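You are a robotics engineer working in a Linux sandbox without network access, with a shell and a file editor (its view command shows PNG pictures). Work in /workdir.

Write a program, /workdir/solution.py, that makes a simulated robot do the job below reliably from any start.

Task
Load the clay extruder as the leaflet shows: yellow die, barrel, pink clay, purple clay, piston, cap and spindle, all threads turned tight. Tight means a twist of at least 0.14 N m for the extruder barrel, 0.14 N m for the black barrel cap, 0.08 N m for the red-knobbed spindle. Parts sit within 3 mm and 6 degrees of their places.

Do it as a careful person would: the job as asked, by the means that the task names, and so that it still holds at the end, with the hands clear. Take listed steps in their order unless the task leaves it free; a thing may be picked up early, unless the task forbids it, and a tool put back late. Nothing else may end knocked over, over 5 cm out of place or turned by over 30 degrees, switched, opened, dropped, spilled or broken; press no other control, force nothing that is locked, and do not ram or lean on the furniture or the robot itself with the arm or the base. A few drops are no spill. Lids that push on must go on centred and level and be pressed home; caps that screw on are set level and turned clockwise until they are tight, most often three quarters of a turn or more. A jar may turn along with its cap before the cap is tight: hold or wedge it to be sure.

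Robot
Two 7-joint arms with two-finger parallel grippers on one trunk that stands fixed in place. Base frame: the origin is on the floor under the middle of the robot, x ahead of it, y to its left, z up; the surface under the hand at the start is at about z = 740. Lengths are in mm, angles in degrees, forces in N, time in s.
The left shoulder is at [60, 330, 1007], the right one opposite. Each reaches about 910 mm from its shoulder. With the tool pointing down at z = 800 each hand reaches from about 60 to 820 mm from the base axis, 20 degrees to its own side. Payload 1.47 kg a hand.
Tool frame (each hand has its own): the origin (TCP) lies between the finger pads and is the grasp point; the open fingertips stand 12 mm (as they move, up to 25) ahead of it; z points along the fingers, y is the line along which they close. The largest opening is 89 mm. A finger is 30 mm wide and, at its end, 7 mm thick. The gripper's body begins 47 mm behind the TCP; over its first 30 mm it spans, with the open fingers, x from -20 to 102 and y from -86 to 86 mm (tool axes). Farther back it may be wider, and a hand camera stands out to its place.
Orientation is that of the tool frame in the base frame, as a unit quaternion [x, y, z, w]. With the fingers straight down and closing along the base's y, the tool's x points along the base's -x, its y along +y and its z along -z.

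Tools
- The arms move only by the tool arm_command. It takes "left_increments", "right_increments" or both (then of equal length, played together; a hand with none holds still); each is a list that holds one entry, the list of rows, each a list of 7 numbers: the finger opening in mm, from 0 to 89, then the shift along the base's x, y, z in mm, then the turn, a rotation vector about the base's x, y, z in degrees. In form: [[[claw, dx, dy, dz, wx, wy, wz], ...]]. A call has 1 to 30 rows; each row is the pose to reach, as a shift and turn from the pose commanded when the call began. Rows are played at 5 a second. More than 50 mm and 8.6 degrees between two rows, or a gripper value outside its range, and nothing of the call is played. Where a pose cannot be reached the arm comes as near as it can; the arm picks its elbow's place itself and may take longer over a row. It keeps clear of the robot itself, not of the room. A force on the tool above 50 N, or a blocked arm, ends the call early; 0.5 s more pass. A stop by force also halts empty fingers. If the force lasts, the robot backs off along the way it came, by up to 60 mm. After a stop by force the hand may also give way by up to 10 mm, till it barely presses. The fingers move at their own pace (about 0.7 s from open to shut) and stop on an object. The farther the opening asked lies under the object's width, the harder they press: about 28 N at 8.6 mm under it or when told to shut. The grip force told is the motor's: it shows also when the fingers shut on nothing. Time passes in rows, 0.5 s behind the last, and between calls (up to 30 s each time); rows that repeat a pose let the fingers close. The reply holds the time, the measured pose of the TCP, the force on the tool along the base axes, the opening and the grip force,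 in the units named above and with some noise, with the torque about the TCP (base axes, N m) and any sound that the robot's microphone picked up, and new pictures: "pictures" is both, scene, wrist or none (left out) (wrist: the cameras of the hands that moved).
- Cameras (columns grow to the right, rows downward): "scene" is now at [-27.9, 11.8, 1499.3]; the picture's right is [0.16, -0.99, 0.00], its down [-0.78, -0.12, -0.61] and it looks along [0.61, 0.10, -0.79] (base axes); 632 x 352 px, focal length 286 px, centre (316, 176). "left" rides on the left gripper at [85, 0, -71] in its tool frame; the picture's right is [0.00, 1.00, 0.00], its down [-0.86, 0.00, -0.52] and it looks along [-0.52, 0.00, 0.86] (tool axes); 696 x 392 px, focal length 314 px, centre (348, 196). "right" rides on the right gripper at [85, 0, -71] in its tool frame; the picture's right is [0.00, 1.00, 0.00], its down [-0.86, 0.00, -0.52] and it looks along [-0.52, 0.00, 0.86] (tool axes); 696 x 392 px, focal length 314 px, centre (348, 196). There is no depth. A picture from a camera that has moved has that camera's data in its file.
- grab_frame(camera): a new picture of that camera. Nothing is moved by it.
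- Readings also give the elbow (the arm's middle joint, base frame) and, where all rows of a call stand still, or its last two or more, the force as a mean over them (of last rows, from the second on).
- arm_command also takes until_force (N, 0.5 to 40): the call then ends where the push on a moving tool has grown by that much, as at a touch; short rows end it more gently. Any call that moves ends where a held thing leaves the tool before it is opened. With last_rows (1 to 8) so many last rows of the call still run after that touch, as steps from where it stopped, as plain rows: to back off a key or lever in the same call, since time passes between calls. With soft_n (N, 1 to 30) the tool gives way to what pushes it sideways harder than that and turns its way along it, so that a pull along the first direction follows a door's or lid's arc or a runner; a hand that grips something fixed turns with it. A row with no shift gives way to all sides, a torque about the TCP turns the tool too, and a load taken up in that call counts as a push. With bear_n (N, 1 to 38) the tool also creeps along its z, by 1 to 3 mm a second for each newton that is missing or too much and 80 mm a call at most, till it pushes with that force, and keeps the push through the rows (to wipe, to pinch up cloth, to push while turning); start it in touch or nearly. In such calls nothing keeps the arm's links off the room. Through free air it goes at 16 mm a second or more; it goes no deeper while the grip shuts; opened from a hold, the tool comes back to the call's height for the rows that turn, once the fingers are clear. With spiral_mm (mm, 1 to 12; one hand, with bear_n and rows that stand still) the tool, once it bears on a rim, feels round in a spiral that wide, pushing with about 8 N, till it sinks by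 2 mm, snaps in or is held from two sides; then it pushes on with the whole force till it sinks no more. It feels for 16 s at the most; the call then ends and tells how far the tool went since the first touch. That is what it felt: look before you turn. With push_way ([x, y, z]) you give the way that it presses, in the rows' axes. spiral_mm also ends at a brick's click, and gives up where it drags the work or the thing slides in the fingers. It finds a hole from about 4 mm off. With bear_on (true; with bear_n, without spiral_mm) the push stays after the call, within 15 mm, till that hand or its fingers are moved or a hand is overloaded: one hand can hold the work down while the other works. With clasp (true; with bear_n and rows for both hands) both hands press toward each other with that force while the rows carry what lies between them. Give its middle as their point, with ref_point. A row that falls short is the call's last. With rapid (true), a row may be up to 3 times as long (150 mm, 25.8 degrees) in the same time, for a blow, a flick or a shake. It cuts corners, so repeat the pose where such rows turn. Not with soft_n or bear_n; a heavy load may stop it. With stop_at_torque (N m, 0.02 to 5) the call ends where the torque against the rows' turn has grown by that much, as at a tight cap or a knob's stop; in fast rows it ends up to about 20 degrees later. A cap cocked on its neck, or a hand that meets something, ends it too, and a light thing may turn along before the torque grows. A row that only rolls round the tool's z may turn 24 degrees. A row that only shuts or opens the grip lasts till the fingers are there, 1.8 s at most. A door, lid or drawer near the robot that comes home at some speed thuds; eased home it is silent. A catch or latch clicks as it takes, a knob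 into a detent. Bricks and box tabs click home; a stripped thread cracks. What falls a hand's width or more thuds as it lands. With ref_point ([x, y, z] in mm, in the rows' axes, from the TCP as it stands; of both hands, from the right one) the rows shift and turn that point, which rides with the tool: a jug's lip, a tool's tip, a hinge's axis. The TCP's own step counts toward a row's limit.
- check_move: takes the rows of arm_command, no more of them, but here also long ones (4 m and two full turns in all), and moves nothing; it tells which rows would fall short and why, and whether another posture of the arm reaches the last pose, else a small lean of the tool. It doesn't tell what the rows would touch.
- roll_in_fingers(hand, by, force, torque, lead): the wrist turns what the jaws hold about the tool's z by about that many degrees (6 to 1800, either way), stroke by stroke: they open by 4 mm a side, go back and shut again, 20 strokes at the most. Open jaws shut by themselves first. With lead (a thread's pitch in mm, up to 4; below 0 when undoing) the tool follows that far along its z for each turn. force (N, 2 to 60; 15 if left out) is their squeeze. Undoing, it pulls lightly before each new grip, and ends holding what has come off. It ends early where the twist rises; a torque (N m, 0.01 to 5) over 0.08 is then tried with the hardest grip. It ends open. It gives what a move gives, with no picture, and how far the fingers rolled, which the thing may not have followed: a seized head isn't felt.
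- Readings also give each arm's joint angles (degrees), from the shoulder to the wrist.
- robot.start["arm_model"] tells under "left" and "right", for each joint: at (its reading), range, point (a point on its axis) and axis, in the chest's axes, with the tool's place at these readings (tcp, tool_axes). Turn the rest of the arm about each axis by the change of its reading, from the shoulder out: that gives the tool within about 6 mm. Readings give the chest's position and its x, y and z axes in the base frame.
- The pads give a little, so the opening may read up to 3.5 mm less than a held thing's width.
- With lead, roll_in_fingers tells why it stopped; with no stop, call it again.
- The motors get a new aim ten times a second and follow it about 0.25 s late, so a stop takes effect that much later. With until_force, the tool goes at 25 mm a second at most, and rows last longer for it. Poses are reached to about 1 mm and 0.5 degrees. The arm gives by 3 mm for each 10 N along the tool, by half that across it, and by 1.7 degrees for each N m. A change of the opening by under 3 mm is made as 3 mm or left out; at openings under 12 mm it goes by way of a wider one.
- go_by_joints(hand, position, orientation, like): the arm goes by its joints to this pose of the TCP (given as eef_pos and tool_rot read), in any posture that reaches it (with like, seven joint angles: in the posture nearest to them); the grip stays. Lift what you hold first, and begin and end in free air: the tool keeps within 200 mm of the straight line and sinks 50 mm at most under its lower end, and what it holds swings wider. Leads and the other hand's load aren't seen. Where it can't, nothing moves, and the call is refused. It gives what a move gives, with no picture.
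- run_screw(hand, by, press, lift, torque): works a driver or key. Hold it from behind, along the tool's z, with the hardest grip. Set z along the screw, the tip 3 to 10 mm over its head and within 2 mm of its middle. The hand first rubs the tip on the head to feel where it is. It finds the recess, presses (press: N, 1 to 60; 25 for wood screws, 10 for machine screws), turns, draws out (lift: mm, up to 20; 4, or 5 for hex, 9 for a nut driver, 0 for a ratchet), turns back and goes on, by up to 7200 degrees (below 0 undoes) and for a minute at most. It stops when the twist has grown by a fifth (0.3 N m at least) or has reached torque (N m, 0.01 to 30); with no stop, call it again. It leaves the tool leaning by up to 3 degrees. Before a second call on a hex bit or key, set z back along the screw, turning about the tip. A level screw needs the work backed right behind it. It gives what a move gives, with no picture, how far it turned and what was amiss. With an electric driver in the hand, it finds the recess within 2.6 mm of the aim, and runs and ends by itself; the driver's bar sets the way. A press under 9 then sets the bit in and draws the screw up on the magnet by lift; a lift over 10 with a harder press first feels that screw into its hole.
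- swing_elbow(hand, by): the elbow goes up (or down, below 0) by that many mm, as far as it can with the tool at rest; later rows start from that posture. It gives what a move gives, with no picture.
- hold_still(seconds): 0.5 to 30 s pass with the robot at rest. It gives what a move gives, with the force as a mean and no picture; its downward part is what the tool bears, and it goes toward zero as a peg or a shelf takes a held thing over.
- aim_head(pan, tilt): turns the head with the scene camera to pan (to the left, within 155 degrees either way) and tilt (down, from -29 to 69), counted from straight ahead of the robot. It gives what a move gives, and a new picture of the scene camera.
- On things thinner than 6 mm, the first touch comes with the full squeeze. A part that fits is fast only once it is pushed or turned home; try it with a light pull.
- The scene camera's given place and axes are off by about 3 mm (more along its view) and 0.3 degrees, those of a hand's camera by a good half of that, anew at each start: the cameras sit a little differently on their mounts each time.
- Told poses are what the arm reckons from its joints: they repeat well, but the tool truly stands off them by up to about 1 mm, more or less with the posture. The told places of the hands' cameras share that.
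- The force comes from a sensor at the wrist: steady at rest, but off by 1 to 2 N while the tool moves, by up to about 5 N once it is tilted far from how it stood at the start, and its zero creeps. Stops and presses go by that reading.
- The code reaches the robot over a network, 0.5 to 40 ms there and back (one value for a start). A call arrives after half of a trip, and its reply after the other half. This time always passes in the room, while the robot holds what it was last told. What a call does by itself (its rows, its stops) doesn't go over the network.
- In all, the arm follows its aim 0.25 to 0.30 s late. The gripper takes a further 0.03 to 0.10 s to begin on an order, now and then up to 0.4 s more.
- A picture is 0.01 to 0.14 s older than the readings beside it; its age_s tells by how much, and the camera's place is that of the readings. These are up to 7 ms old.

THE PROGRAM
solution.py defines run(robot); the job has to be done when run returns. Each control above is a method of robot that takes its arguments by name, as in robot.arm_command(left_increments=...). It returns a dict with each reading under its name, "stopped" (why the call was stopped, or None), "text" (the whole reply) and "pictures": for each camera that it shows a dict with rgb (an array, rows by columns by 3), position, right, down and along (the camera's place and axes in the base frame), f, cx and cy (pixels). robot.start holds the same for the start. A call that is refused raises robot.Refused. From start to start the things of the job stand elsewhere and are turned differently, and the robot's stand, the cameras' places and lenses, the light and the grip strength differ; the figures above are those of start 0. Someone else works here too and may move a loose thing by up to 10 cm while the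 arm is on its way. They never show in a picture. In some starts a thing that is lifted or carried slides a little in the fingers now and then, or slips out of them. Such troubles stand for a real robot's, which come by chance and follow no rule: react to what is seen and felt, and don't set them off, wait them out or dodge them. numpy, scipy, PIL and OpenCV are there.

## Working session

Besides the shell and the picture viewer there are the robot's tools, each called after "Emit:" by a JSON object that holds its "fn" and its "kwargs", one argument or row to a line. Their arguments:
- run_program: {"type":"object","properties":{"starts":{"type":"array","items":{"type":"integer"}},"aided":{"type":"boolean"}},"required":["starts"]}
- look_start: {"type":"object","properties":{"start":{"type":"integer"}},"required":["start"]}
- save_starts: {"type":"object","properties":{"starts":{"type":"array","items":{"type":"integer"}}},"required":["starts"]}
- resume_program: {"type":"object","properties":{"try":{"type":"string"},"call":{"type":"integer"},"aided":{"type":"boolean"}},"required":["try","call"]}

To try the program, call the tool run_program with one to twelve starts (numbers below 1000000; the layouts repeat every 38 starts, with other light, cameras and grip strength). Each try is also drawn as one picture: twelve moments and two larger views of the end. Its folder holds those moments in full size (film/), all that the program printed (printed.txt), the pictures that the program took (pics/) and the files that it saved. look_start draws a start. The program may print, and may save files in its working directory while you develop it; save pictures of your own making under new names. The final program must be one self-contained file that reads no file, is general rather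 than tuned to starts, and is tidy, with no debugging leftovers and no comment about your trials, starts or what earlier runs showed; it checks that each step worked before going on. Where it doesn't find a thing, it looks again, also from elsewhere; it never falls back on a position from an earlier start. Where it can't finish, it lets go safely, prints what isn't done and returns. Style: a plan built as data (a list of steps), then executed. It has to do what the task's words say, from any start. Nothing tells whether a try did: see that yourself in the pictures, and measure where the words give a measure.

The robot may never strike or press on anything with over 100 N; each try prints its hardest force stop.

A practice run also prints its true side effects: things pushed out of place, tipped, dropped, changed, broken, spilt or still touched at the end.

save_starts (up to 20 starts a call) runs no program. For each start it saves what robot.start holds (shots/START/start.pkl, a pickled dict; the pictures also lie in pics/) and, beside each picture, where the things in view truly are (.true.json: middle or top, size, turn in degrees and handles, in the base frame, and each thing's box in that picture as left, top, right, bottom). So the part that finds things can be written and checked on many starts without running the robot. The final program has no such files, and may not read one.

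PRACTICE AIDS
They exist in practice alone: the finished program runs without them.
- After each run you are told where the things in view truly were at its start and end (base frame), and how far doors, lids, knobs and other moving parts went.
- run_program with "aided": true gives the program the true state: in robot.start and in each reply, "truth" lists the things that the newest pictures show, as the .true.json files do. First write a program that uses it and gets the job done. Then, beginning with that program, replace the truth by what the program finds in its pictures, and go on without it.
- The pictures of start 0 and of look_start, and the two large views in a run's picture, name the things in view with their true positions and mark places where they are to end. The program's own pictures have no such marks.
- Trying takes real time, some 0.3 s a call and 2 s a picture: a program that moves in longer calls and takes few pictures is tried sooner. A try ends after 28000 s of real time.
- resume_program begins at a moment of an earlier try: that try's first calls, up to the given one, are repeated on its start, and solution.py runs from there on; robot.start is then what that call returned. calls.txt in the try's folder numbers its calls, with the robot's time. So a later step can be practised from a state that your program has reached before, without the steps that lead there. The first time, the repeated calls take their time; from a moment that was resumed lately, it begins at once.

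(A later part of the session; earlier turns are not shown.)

```bash
cd /workdir && wc -l src/*.py && cat src/a_geometry.py
```

```text
   92 src/a_geometry.py
  118 src/b1_models.py
  208 src/b2_vision.py
  228 src/b3_scene.py
  262 src/c_arm.py
  150 src/d_plan.py
 1058 total
import copy
import functools
import itertools
from typing import NamedTuple

import cv2
import numpy as np
from scipy import ndimage
from scipy.optimize import least_squares, linear_sum_assignment
from scipy.spatial.transform import Rotation

X, Y, Z = np.eye(3)


class Failed(Exception):
    """A step, or one attempt at it, did not work."""


# ------------------------------------------------------------------ geometry

def unit(v):
    return np.asarray(v, float) / np.maximum(np.linalg.norm(v, axis=-1, keepdims=True), 1e-9)


def turn(axis, degrees):
    return Rotation.from_rotvec(np.asarray(axis, float) * degrees, degrees=True).as_matrix()


def angle(a, b):
    return float(np.degrees(np.arccos(np.clip(unit(a) @ unit(b), -1, 1))))


def bearing(v):
    return float(np.degrees(np.arctan2(v[1], v[0])))


def heading(degrees):
    return turn(Z, degrees) @ X


def upright_frame(axis, across=None):
    """Axes with that z; their y is level, or else as near as can be to the direction across."""
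    y = np.cross(Z, heading(bearing(axis))) if across is None else across
    x = unit(np.cross(y, axis))
    return np.c_[x, np.cross(unit(axis), x), unit(axis)]


def swing(a, b):
    """The shortest rotation that takes direction a to direction b."""
    return Rotation.align_vectors([b], [a])[0].as_matrix()


class Pose:
    """A rigid frame. The operator @ chains frames or maps points."""

    def __init__(self, p=(0, 0, 0), R=np.eye(3)):
        self.p, self.R = np.array(p, float), np.array(R, float)
        self.x, self.y, self.z = self.R.T

    def __matmul__(self, other):
        if isinstance(other, Pose):
            return Pose(self @ other.p, self.R @ other.R)
        return np.asarray(other, float) @ self.R.T + self.p

    def inv(self):
        return Pose(-self.R.T @ self.p, self.R.T)

    def shifted(self, by):
        return Pose(self.p + by, self.R)

    def turned(self, R, about=None):
        about = self.p if about is None else np.asarray(about)
        return Pose(about + R @ (self.p - about), R @ self.R)

    def nudged(self, d):
        """Shifted by d[:3] and turned by the rotation vector d[3:], in its own axes."""
        return self @ Pose(d[:3], turn(d[3:], 1))

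    def moved(self, way):
        """Shifted by way[:3] and turned by the rotation vector way[3:], in base axes."""
        return Pose(self.p + way[:3], turn(way[3:], 1) @ self.R)

    def way_to(self, other):
        """Shift and rotation vector, in base axes, from this frame to the other."""
        spin = Rotation.from_matrix(other.R @ self.R.T).as_rotvec(degrees=True)
        return np.r_[other.p - self.p, spin]


def tool_axes(camera_side, pitch=0.0):
    """Fingers down and the camera toward that bearing, then pitched up toward it."""
    return turn(Z, camera_side) @ turn(Y, -pitch) @ turn(X, 180)
```

```bash
cd /workdir && cat src/b1_models.py src/b2_vision.py
```

```text
# -------------------------------------------------------------------- shapes

def outside(excess):
    """Signed distance to a solid, from how far a point lies beyond each pair of its faces."""
    beyond = np.sqrt(sum(np.maximum(e, 0) ** 2 for e in excess))
    return beyond + np.minimum(np.maximum.reduce(excess), 0)


class Drum:
    """A round piece about the z axis, with eased rims and perhaps six flats."""

    def __init__(self, colours, radius, low, high, ease=0.7, flats=0.0):
        self.colours, self.radius, self.low, self.high = colours.split(), radius, low, high
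        a = np.radians(np.arange(0, 360, 10))
        r = radius - flats * np.sin(3 * a) ** 2
        self.corners = np.vstack([
            np.c_[(r - inset) * np.cos(a), (r - inset) * np.sin(a), np.full(len(a), z)]
            for inset, z in ((ease, low), (0, low + ease), (0, high - ease), (ease, high))])

    def distance(self, p):
        return outside([np.hypot(p[..., 0], p[..., 1]) - self.radius,
                        np.maximum(p[..., 2] - self.high, self.low - p[..., 2])])

    def raised(self, by):
        other = copy.copy(self)
        other.low, other.high, other.corners = self.low + by, self.high + by, self.corners + by * Z
        return other

    def skin(self, spacing):
        rims = self.corners.reshape(4, -1, 3)
        return np.vstack([
            *np.linspace(rims[1], rims[2], int((self.high - self.low) / spacing) + 2),
            *[rim * [k, k, 1] for rim in rims[::3] for k in np.arange(1, 0, -spacing / self.radius)]])


class Box:
    """A block between two opposite corners."""

    def __init__(self, colours, one, other):
        self.colours = colours.split()
        self.low, self.high = np.sort(np.array([one, other], float), 0)
        self.corners = np.stack(np.meshgrid(*zip(self.low, self.high)), -1).reshape(-1, 3)

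    def distance(self, p):
        return outside([np.maximum(p[..., k] - self.high[k], self.low[k] - p[..., k]) for k in range(3)])

    def skin(self, spacing):
        ticks = [np.linspace(a, b, int(np.ceil((b - a) / spacing)) + 1)
                 for a, b in zip(self.low, self.high)]
        p = np.stack(np.meshgrid(*ticks), -1).reshape(-1, 3)
        return p[self.distance(p) > -1e-6]


class Thing:
    """A known shape. Its pieces are looked for in pictures; its bulk is only kept clear of.

    rests are the tilts of its z axis at which it lies on a flat top.
    """

    def __init__(self, name, pieces, bulk=(), rests=(0,), pose=None):
        self.name, self.pieces, self.bulk, self.solids = name, pieces, bulk, [*pieces, *bulk]
        self.rests, self.pose = rests, pose
        self.corners = np.vstack([solid.corners for solid in self.solids])
        self.size = np.linalg.norm(self.corners, axis=1).max()

    def skin(self):
        return np.vstack([solid.skin(3.0) for solid in self.solids])

    def distance(self, points):
        local = self.pose.inv() @ points
        return np.minimum.reduce([solid.distance(local) for solid in self.solids])

    def resting(self, place, R):
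        """Its pose with these axes when its lowest point is at the height of the place."""
        return Pose(place - Z * (self.corners @ R[2]).min(), R)


def clearance(points, things, limit=60.0):
    """How far each point is from the nearest of the things, up to a limit."""
    gap = np.full(points.shape[:-1], limit)
    for thing in things:
        near = np.linalg.norm(points - thing.pose.p, axis=-1) < thing.size + limit
        gap[near] = np.minimum(gap[near], thing.distance(points[near]))
    return gap


def hidden(points, eye, things):
    """Which points have one of the things between them and the eye."""
    sight = points[:, None] + unit(eye - points)[:, None] * np.geomspace(2, 180, 24)[:, None]
    return (clearance(sight, things, 2.0) < 1.0).any(1)


def fingertip(opening):
    """How far the fingertips stand ahead of the TCP; the fingers swing on links."""
    return np.sqrt(55.0 ** 2 - (opening / 2 - 9) ** 2) - 30.0


def finger_boxes(opening):
    tip, y = fingertip(opening), opening / 2
    return [Box("", (-x, side * (y + inner), tip - back), (x, side * (y + outer), tip - front))
            for side in (1, -1) for x, inner, outer, front, back in (
                (15.5, 0, 7.7, 0, 20), (15.5, 0, 14, 20, 38), (18, 1, 28, 38, 56), (18, 8, 42, 56, 85))]


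PALM = [Box("", *corners) for corners in (
    [(-24, -56, -80), (24, 56, -47)], [(-14, -80, -100), (14, 80, -55)],
    [(-40, -58, -150), (40, 58, -80)], [(-62, -22, -122), (-38, 22, -76)],
    [(70, -13, -86), (102, 13, -50)], [(35, -6, -95), (75, 6, -70)],
    [(-45, -45, -290), (45, 45, -150)])]


@functools.cache
def hand_points(opening):
    """Points all over the gripper, its camera and the wrist, in the tool frame."""
    boxes = [*finger_boxes(opening), *PALM]
    return np.vstack([box.skin(np.clip(-box.high[2] / 4 + 8, 5.2, 30)) for box in boxes])

# -------------------------------------------------------------------- vision

# Log red/green and log blue/green of each material, counted from those of the work top.
HUES = {
    "top": [(0.02, 0.02), (-0.04, -0.03), (0.05, -0.05), (-0.06, -0.12), (0.08, 0.04)],
    "steel": [(-0.08, 0.11), (-0.11, 0.16)],
    "blue": [(-0.25, 0.19), (-0.4, 0.25)],
    "yellow": [(0.08, -0.6), (0.1, -1.0), (-0.08, -0.42), (0.22, -0.85)],
    "pink": [(0.13, 0.25), (0.28, 0.26), (0.42, 0.28)],
    "purple": [(0.08, 0.44), (0.2, 0.55)],
    "red": [(0.55, 0.04), (0.9, 0.0)],
    "green": [(-0.5, -0.2), (-0.8, -0.3)],
    "wood": [(0.16, -0.19), (0.27, -0.3)],
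}
LABELS = [*HUES, "black", "glare", "hand"]


def log_colours(rgb):
    """Log brightness, log red/green and log blue/green."""
    log = np.log(cv2.GaussianBlur(rgb.astype(np.float32), (0, 0), 0.9) + 4)
    return np.dstack([log.mean(2), log[..., 0] - log[..., 1], log[..., 2] - log[..., 1]])


def sample(image, uv, method=cv2.INTER_LINEAR):
    uv = uv.astype(np.float32)
    return cv2.remap(image, uv[..., 0], uv[..., 1], method, borderMode=cv2.BORDER_REPLICATE)


class View:
    """A picture of a hand camera, with the camera's pose and a material label for each pixel."""

    def __init__(self, picture, tool, mount, opening, cast=None):
        self.rgb = picture["rgb"].astype(np.float32)
        self.tool, self.camera = tool, tool @ mount
        self.f, self.centre = picture["f"], np.array([picture["cx"], picture["cy"]]) - 0.5
        self.size = np.array(self.rgb.shape[1::-1])
        self.hand = self.own_fingers(opening)
        self.screens = []
        colours = log_colours(self.rgb)
        typical = np.median(colours[~self.hand], 0)
        self.cast = typical[1:] if cast is None else cast
        self.bright = colours[..., 0] - typical[0]
        self.hue = colours[..., 1:] - self.cast
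        gaps = [np.min([((self.hue - np.float32(h)) ** 2).sum(2) for h in hues], 0)
                for hues in HUES.values()]
        self.labels = np.argmin(gaps, 0).astype(np.uint8)
        grey = self.has("top", "steel")
        self.labels[self.has("steel") & (self.bright < -0.4) | grey & (self.bright < -0.9)] = (
            LABELS.index("black"))
        self.labels[grey & (self.rgb[..., :2].min(2) > 236)] = LABELS.index("glare")
        self.labels[self.hand] = LABELS.index("hand")

    def has(self, *colours):
        return np.isin(self.labels, [LABELS.index(colour) for colour in colours])

    def likeness(self, piece):
        """1 where a pixel has the piece's colour, and a half where glare leaves that open."""
        table = [1.0 if name in piece.colours else 0.5 * (name == "glare") for name in LABELS]
        return np.float32(table)[self.labels]

    def brownness(self):
        """From 0 on the pale yellow table to 1 on the brown board."""
        return np.clip(self.hue.sum(2) / 0.25 + 0.5, 0, 1)

    def project(self, points):
        q = self.camera.inv() @ points
        return q[..., :2] / np.maximum(q[..., 2:], 5) * self.f + self.centre

    def at_height(self, uv, z):
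        ray = np.insert((np.asarray(uv) - self.centre) / self.f, 2, 1, -1) @ self.camera.R.T
        return self.camera.p + ray * (z - self.camera.p[2]) / np.minimum(ray[..., 2:], -0.05)

    def shows(self, points):
        uv = self.project(points)
        within = ((uv > 3) & (uv < self.size - 4)).all(-1)
        pixel = np.clip(uv, 0, self.size - 1).astype(int)
        return within & ~self.hand[pixel[..., 1], pixel[..., 0]]

    def cover(self, *clouds):
        """Mask of what the convex hulls of these point sets cover."""
        mask = np.zeros(self.rgb.shape[:2], np.uint8)
        for cloud in clouds:
            uv = np.clip(self.project(cloud), -2000, 2000)
            cv2.fillConvexPoly(mask, cv2.convexHull(np.int32(uv * 8)), 1, shift=3)
        return mask > 0

    def own_fingers(self, opening):
        tip, y = fingertip(opening), opening / 2
        boxes = [Box("", (-17, y - 0.3, tip - 60), (17, y + 10, tip)),
                 Box("", (-18, y + 1, tip - 70), (19, y + 30, tip - 34))]
        return self.cover(*[self.tool @ (box.corners * [1, side, 1])
                            for box in boxes for side in (1, -1)])

    def outline(self, pieces, pose):
        """Points on the visible outline of a shape: places, picture normals, and the piece of each."""
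        clouds = [pose @ piece.corners for piece in pieces]
        if not any(self.shows(cloud).any() for cloud in clouds) and len(clouds[0]) > 8:
            return
        flats = [self.project(cloud).astype(np.float32) for cloud in clouds]
        hulls = [cv2.convexHull(flat, returnPoints=False)[:, 0] for flat in flats]
        sides = [np.roll(flat[hull], -1, 0) - flat[hull] for flat, hull in zip(flats, hulls)]
        normals = [unit(side[:, ::-1] * [1, -1]) for side in sides]
        for k, piece in enumerate(pieces):
            hull = np.r_[hulls[k], hulls[k][0]]
            run = np.r_[0, np.cumsum(np.linalg.norm(sides[k], axis=1))]
            at = np.arange(0, run[-1], max(2.0, run[-1] / 160))
            points = np.transpose([np.interp(at, run, c) for c in clouds[k][hull].T])
            normal = normals[k][np.searchsorted(run, at, "right") - 1]
            free, uv = self.shows(points), self.project(points)
            if self.screens:
                free &= ~hidden(points, self.camera.p, self.screens)
            for j in set(range(len(pieces))) - {k}:
                free &= ((uv[:, None] - flats[j][hulls[j]]) * normals[j]).sum(2).max(1) > 1.5
            if free.any():
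                yield points[free], normal[free], piece

    def edges(self, points, normals, colours, reach):
        """For outline points: how many pixels off the true edge is along the normal, and how clear."""
        t = np.arange(-reach - 3, reach + 3.1, 0.5)
        uv = self.project(points)[:, None] + normals[:, None] * t[:, None]
        along = normals[:, None, ::-1] * [0.8, -0.8]
        line = sum(sample(self.rgb, uv + k * along) for k in (-1, 0, 1))
        line = line @ np.transpose([[0.33, 0.33, 0.33], [1.5, -1.5, 0], [0, -1.5, 1.5]])
        line /= line[..., 0].mean(1)[:, None, None] + 30
        step = np.linalg.norm(ndimage.gaussian_filter1d(line, 2.2, 1, order=1, mode="nearest"), axis=2)
        clarity = step / (step + 0.04)
        labels = sample(self.labels, uv, cv2.INTER_NEAREST)
        merit = clarity - 0.3 * (t / (reach + 1)) ** 2
        if colours:
            vote = np.array([1.0 if name in colours else 0.0 if name in ("glare", "hand", "black")
                             else -1.0 for name in LABELS])
            merit = merit + np.cumsum(vote[labels], 1) * 0.06
        peak = (step >= np.roll(step, 1, 1)) & (step >= np.roll(step, -1, 1))
        merit = np.where(abs(t) > reach, -9, merit + 0.15 * peak)
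        rows, k = np.arange(len(points)), merit.argmax(1)
        a, b, c = (step[rows, k + j] for j in (-1, 0, 1))
        fine = np.clip((a - c) / np.minimum(2 * (a - 2 * b + c), -1e-9), -0.5, 0.5)
        clear = labels[rows, k] != LABELS.index("hand")
        return t[k] + 0.5 * fine, clarity[rows, k] * clear * np.where(peak[rows, k], 1, 0.5)

    def slopes(self, points, normals, centre):
        """Pixels that outline points move along their normals per mm and per degree about a centre."""
        q = self.camera.inv() @ points
        push = np.c_[normals, -(normals * q[:, :2]).sum(1) / q[:, 2]] * self.f / q[:, 2:]
        push = push @ self.camera.R.T
        return np.c_[push, np.radians(np.cross(points - centre, push))]


def fit(pieces, pose, views, freedom, axes=np.eye(3), reaches=(8, 6, 4, 3, 2, 2)):
    """Fit a shape's outline to the pictures. Returns its pose and a quality from 0 to 1.

    freedom is how far it may stray: mm along and degrees about each of the axes.
    """
    frame = np.kron(np.eye(2), axes)
    stiffness = frame / np.maximum(freedom, 1e-3) ** 2 @ frame.T
    anchor, quality = pose, 0.0
    for reach in reaches:
        found = [(view.slopes(points, normals, pose.p), *view.edges(points, normals, piece.colours, reach))
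                 for view in views for points, normals, piece in view.outline(pieces, pose)]
        if not found:
            return pose, 0.0
        slope, off, clarity = map(np.concatenate, zip(*found))
        step = np.zeros(6)
        for scale in (reach, reach / 2, reach / 3):
            weight = clarity / (1 + ((off - slope @ step) / scale) ** 2) ** 2
            step = np.linalg.solve(slope.T * weight @ slope + stiffness,
                                   slope.T * weight @ off + stiffness @ pose.way_to(anchor))
        pose = pose.moved(step)
        hits = np.minimum(clarity / 0.5, 1) * np.exp(-(off - slope @ step) ** 2 / 1.5)
        quality = hits.sum() / max(len(hits), 30)
    return pose, float(quality)


def finger_edges(opening):
    """Points on the outline of the open fingers in the tool frame, and which way is out."""
    y = opening / 2
    lines = [((15, y + 2.5, 10.23), (15, y + 5.5, 10.23), (0, 0, 1)),
             ((11, y + 0.56, 11.28), (-11, y + 0.56, 11.17), (0, -1, 0)),
             ((-15.67, y + 0.56, 7), (-15.67, y + 0.56, -17), (0, -1, 0)),
             ((15, y + 7.64, 9), (15, y + 7.64, -2), (0, 1, 0))]
    for side in (1, -1):
        for a, b, out in np.array(lines) * [1, side, 1]:
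            yield np.linspace(a, b, 8), out


def calibrate(picture, mount, opening):
    """The camera's true place on the hand, from where the open fingers appear."""
    view = View(picture, Pose(), mount, opening)
    grey, nudge = view.rgb.mean(2), np.zeros(6)
    for reach, ceiling in ((13, 110), (6, 255), (3, 255), (3, 255)):
        seen, t = [], np.arange(-reach, reach + 0.1, 0.1)
        for points, out in finger_edges(opening):
            uv = view.project(points)
            normal = unit((uv[-1] - uv[0])[::-1] * [1, -1])
            normal *= np.sign(normal @ (view.project(points[0] + out) - uv[0]))
            line = sample(np.minimum(grey, ceiling), uv[:, None] + np.outer(t, normal))
            off = t[ndimage.gaussian_filter1d(line, 7, 1, order=1, mode="nearest").argmax(1)]
            seen.append((points, normal, uv @ normal + off))

        def misfit(d):
            view.camera = mount.nudged(d)
            gaps = [view.project(points) @ normal - edge for points, normal, edge in seen]
            return np.r_[np.ravel(gaps) / 0.3, d / [1.3, 1.3, 2, 0.12, 0.12, 0.12]]

        nudge = least_squares(misfit, nudge, loss="soft_l1").x
    return mount.nudged(nudge), np.median(abs(misfit(nudge))) * 0.3
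```

```bash
cd /workdir && cat src/b3_scene.py
```

```text
# --------------------------------------------------------------------- scene

TABLE_HEIGHT = 740.0
BOSS_HEIGHT = TABLE_HEIGHT + 77
FOUND = 0.45
CELL = 2.0
MAP = np.moveaxis(np.mgrid[280:1000:CELL, -660:660:CELL, 757:758], 0, -1)[:, :, 0]


class Overhead:
    """Some views laid over a zone of a level map of the work top."""

    def __init__(self, views, zone=True):
        self.views = views
        self.pixels = [view.project(MAP) for view in views]
        self.seen = [view.shows(MAP) & zone for view in views]

    def mean(self, image_of):
        total = sum(sample(np.float32(image_of(view)), uv) * seen
                    for view, uv, seen in zip(self.views, self.pixels, self.seen))
        return np.float32(total / np.maximum(sum(self.seen), 1))

    def colours(self, pieces):
        return [self.mean(lambda view: view.likeness(piece)) for piece in pieces]

    def matches(self, pieces, maps, attitudes, count):
        """The best (attitude, place) pairs: the footprint is filled on the maps, its surround is not."""
        filled = np.argwhere(maps[0] > 0.3)
        if not len(filled):
            return []
        pad = int(2 * max(abs(piece.corners).max() for piece in pieces) / CELL)
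        window = tuple(map(slice, np.maximum(filled.min(0) - pad, 0), filled.max(0) + pad))
        seen = np.float32(np.any(self.seen, 0))

        def share(image, mask):
            inside, known = (cv2.filter2D(layer[window], -1, np.float32(mask / mask.sum()),
                                          borderType=cv2.BORDER_CONSTANT) for layer in (image, seen))
            return inside / np.maximum(known, 0.6)

        found, best = [], []
        for R in attitudes:
            masks, band = footprints(pieces, R)
            merit = (np.mean([share(image, mask) for image, mask in zip(maps, masks)], 0)
                     - 0.7 * share(np.max(maps, 0), band))
            peaks = (merit == cv2.dilate(merit, np.ones((13, 13)))) & (merit > 0.2)
            found += [(value, R, place) for value, place in zip(merit[peaks], MAP[window][peaks])]
        for value, R, place in sorted(found, key=lambda item: -item[0]):
            if sum(np.linalg.norm(place - other) < 20 for _, other in best) < 2:
                best.append((R, place))
            if len(best) == count:
                break
        return best


def footprints(pieces, R):
    """Map masks of the turned pieces as seen from above, and of a band round them all."""
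    flats = [piece.corners @ R[:2].T / CELL for piece in pieces]
    middle = int(max(abs(flat).max() for flat in flats)) + 5
    masks = np.zeros((len(pieces), 2 * middle + 1, 2 * middle + 1), np.uint8)
    for mask, flat in zip(masks, flats):
        cv2.fillConvexPoly(mask, cv2.convexHull(np.int32((flat[:, ::-1] + middle) * 8)), 1, shift=3)
    whole = masks.any(0)
    return masks, ndimage.binary_dilation(whole, iterations=4) & ~whole


def rated_fit(pieces, pose, views, freedom, **options):
    """A fit whose quality also counts how much of the shape has the right colours."""
    pose, quality = fit(pieces, pose, views, freedom, **options)
    right = np.concatenate([view.likeness(piece)[view.cover(pose @ piece.corners) & ~view.hand]
                            for view in views for piece in pieces])
    return pose, quality * min(1.0, right.sum() / (0.65 * len(right) + 20))


def best_fit(fits):
    return max(fits, key=lambda pair: pair[1], default=(None, 0.0))


class Scene:
    """The things on the table, and where they were last seen."""

    def __init__(self):
        self.table = Thing("table", [Box("", (-3000, -3000, -100), (3000, 3000, 0))],
                           pose=Pose(Z * TABLE_HEIGHT))
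        self.board = Thing("work board", [Box("", (-150, -300, -9), (150, 300, 0))],
                           [Box("", (35, -255, 0), (75, -215, 30))])
        self.leaflet = Thing("leaflet", [Box("steel glare", (0, -210, 0), (2, 210, 286))],
                             [Box("", (0, -210, 0), (150, 210, 286))])
        self.stand = Thing("stand", [Box("blue", (-50, -62, -68), (62, 62, -58)),
                                     Drum("steel glare", 16.5, -12, 0, ease=0.3)],
                           [Drum("", 24, -24, -12), Box("", (0, -21, -58), (52, 21, -12))])
        self.parts = {part.name: part for part in (
            Thing("yellow die", [Drum("yellow", 11.9, -5.5, 5.5)], rests=(0, 90)),
            Thing("barrel", [Drum("steel", 14.4, -17.8, 42), Drum("steel", 21.4, -42, -22.4),
                             Drum("steel", 20.4, -22.4, -17.8)], rests=(96, 0, 180)),
            Thing("pink clay", [Drum("pink", 9.4, -11, 11, ease=1.2)], rests=(0, 90)),
            Thing("purple clay", [Drum("purple", 9.4, -11, 11, ease=1.2)], rests=(0, 90)),
            Thing("piston", [Drum("yellow wood", 9.7, -8, 8)], rests=(0, 90)),
            Thing("cap", [Drum("black", 19.2, -9.5, 9.5)], rests=(0, 90)),
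            Thing("spindle", [Drum("red", 17, 20.3, 34, ease=1.6, flats=2.2),
                              Drum("steel black glare", 3.0, -33.5, 15.5)],
                  [Drum("", 7.5, 15.5, 20.3)], rests=(77, 180)),
            Thing("green die", [Drum("green", 11.9, -5.5, 5.5)]),
            Thing("red die", [Drum("red", 11.9, -5.5, 5.5)]))}

    def ground(self, place):
        """The point of the table, the board or the stand's plate that is under a place."""
        heights = [TABLE_HEIGHT]
        for thing in (self.board, self.stand):
            plate, local = thing.pieces[0], thing.pose.inv() @ np.r_[place[:2], 0]
            if (plate.low < local)[:2].all() and (local < plate.high)[:2].all():
                heights.append(thing.pose.p[2] + plate.high[2])
        return np.r_[place[:2], max(heights)]

    def heights(self, place, reach):
        """The heights of the ground round a place."""
        return {round(self.ground(place + reach * heading(way))[2]) for way in range(0, 360, 45)}

    def find_fixtures(self, views):
        """Find the board, the stand and the leaflet, which all face the robot more or less."""
        above = Overhead(views)
        facing = [turn(Z, yaw) for yaw in (-8, -4, 0, 4, 8)]
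        plate, foot = self.stand.pieces[:1], [Box("steel glare", (0, -210, 0), (30, 210, 0))]
        for thing, key, maps, height, lean in (
                (self.board, self.board.pieces, [above.mean(View.brownness)], 9, 0),
                (self.stand, plate, above.colours(plate), 77, 0),
                (self.leaflet, foot, above.colours(foot), 0, 22)):
            pose, quality = best_fit(
                fit(thing.pieces, Pose([*place[:2], TABLE_HEIGHT + height], R @ turn(Y, lean)), views,
                    [10, 20, 0, 0, 0, 4], reaches=(14, 10, 6, 4, 3, 2))
                for R, place in above.matches(key, maps, facing, 4))
            thing.quality = quality
            if quality > 0.3:
                thing.pose = pose

    def things(self, *but):
        everything = [self.table, self.board, self.leaflet, self.stand, *self.parts.values()]
        return [thing for thing in everything if thing.pose and thing not in but]

    def mount(self, part, height):
        """Count a part as a piece of the extruder from now on."""
        stand, pieces = self.stand, [piece.raised(height) for piece in part.pieces]
        self.stand = Thing(stand.name, stand.pieces + pieces, stand.bulk, pose=stand.pose)
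        del self.parts[part.name]

    def find_extruder(self, views):
        """Measure where the extruder stands now: first its plate, then what is on top."""
        plate, *top = self.stand.pieces
        last = Pose([*self.stand.pose.p[:2], BOSS_HEIGHT], self.stand.pose.R)
        above = Overhead(views)
        turns = [turn(Z, yaw) @ last.R for yaw in range(-30, 31, 10)]
        guesses = [Pose([*place[:2], BOSS_HEIGHT], R)
                   for R, place in above.matches([plate], above.colours([plate]), turns, 2)]
        pose, _ = best_fit(rated_fit([plate], guess, views, [10, 10, 0.3, 0, 0, 5]) for guess in [last, *guesses])
        pose, quality = fit(top, pose, views, [2, 2, 1, 0, 0, 0], reaches=(5, 4, 3, 2, 2))
        self.stand.quality = quality
        if quality < 0.25:
            raise Failed("the extruder is not where it was")
        self.stand.pose = pose

    def settle(self, part, guess, views):
        """Fit a part that is about at the guess: resting on a flat top, or leaning at an edge."""
        level = abs(guess.z[2]) > 0.99
        axes = turn(Z, bearing(guess.z))
        starts = [part.resting(np.r_[guess.p[:2], z], guess.R) for z in self.heights(guess.p, 7)]
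        if part.size > 30 and not level:
            starts += [guess.shifted(7 * way * axes[:, 0]).nudged([0, 0, 0, 0, 0, 20 * way]) for way in (1, -1)]
        fits = [rated_fit(part.pieces, start, views, [8, 8, 0.3, 20 * (not level), 0, 20], axes=axes)
                for start in starts]
        pose, quality = best_fit(fits)
        fits = [(pose, quality + 0.04) for pose, quality in fits]
        if quality > 0.12 and len(self.heights(pose.p, part.size + 3)) > 1:
            ways = [25 * heading(way) for way in range(0, 360, 90)] if level else np.outer([-9, 0, 9], axes[:, 1])
            fits += [rated_fit(part.pieces, pose.turned(turn(way, 1)), views, [6, 6, 6, 20, 20, 20]) for way in ways]
        return best_fit((pose, quality - self.doubt(part, pose)) for pose, quality in fits)

    def doubt(self, part, pose):
        """A mark-down for a pose that floats, sinks into something, or leans on nothing."""
        skin = pose @ part.skin
        gaps = sorted(thing.distance(skin).min() for thing in (self.table, self.board, self.stand))
        leans = 6 < angle(pose.z * np.sign(pose.z[2]), Z) < 60
        return 0.07 * sum(max(0, abs(gap) - 1.5) for gap in gaps[:1 + leans])

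    def candidates(self, part, above):
        """Fits of a part where it was, and wherever its colours show."""
        maps, guesses = above.colours(part.pieces), []
        for tilt in part.rests:
            ways = range(0, 360 if part.size > 30 else 180, 15) if tilt % 180 else [0]
            attitudes = [turn(Z, way) @ turn(Y, tilt) for way in ways]
            guesses += [part.resting(self.ground(place), R)
                        for R, place in above.matches(part.pieces, maps, attitudes, 4)]
        fits = [self.settle(part, guess, above.views) for guess in guesses]
        if part.pose:
            pose, quality = rated_fit(part.pieces, part.pose, above.views, [4, 4, 4, 6, 6, 6])
            fits.append((pose, quality - self.doubt(part, pose)))
        return fits

    def update(self, views, wanted, margin=150.0):
        """Look for the wanted parts, and for those that the views should show, on and round the board.

        Of these, a part that is not found counts as lost.
        """
        for view in views:
            paper = view.cover(self.leaflet.pose @ self.leaflet.pieces[0].corners) & view.has("steel")
            view.labels[paper] = LABELS.index("glare")
            view.hand |= view.cover(*[self.stand.pose @ solid.corners for solid in self.stand.solids[1:]])
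            view.labels[view.hand] = LABELS.index("hand")
        parts = [part for part in self.parts.values() if part in wanted
                 or part.pose and sum(view.shows(part.pose @ part.corners).all() for view in views) > 1]
        zone = (self.board.distance(MAP) < margin) & (self.leaflet.distance(MAP) > 0)
        others = [part for part in self.parts.values() if part.pose and part not in parts]
        above = Overhead(views, zone & (clearance(MAP, others, 5.0) > 2))
        spots, offers = [], {}
        for row, part in enumerate(parts):
            for pose, quality in self.candidates(part, above):
                middle = pose @ part.pieces[0].corners.mean(0)
                near = [k for k, spot in enumerate(spots) if np.linalg.norm(spot - middle) < 14]
                key = (row, near[0] if near else len(spots))
                spots += [] if near else [middle]
                stayed = part.pose is not None and np.linalg.norm(part.pose.p - pose.p) < 15
                merit = quality + 0.15 * stayed
                if merit > offers.get(key, (FOUND,))[0]:
                    offers[key] = (merit, pose)
        merits = np.zeros((len(parts), len(spots) + len(parts)))
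        for key, (merit, _) in offers.items():
            merits[key] = merit
        for key in zip(*linear_sum_assignment(merits, maximize=True)):
            parts[key[0]].quality, parts[key[0]].pose = offers.get(key, (0, None))
```

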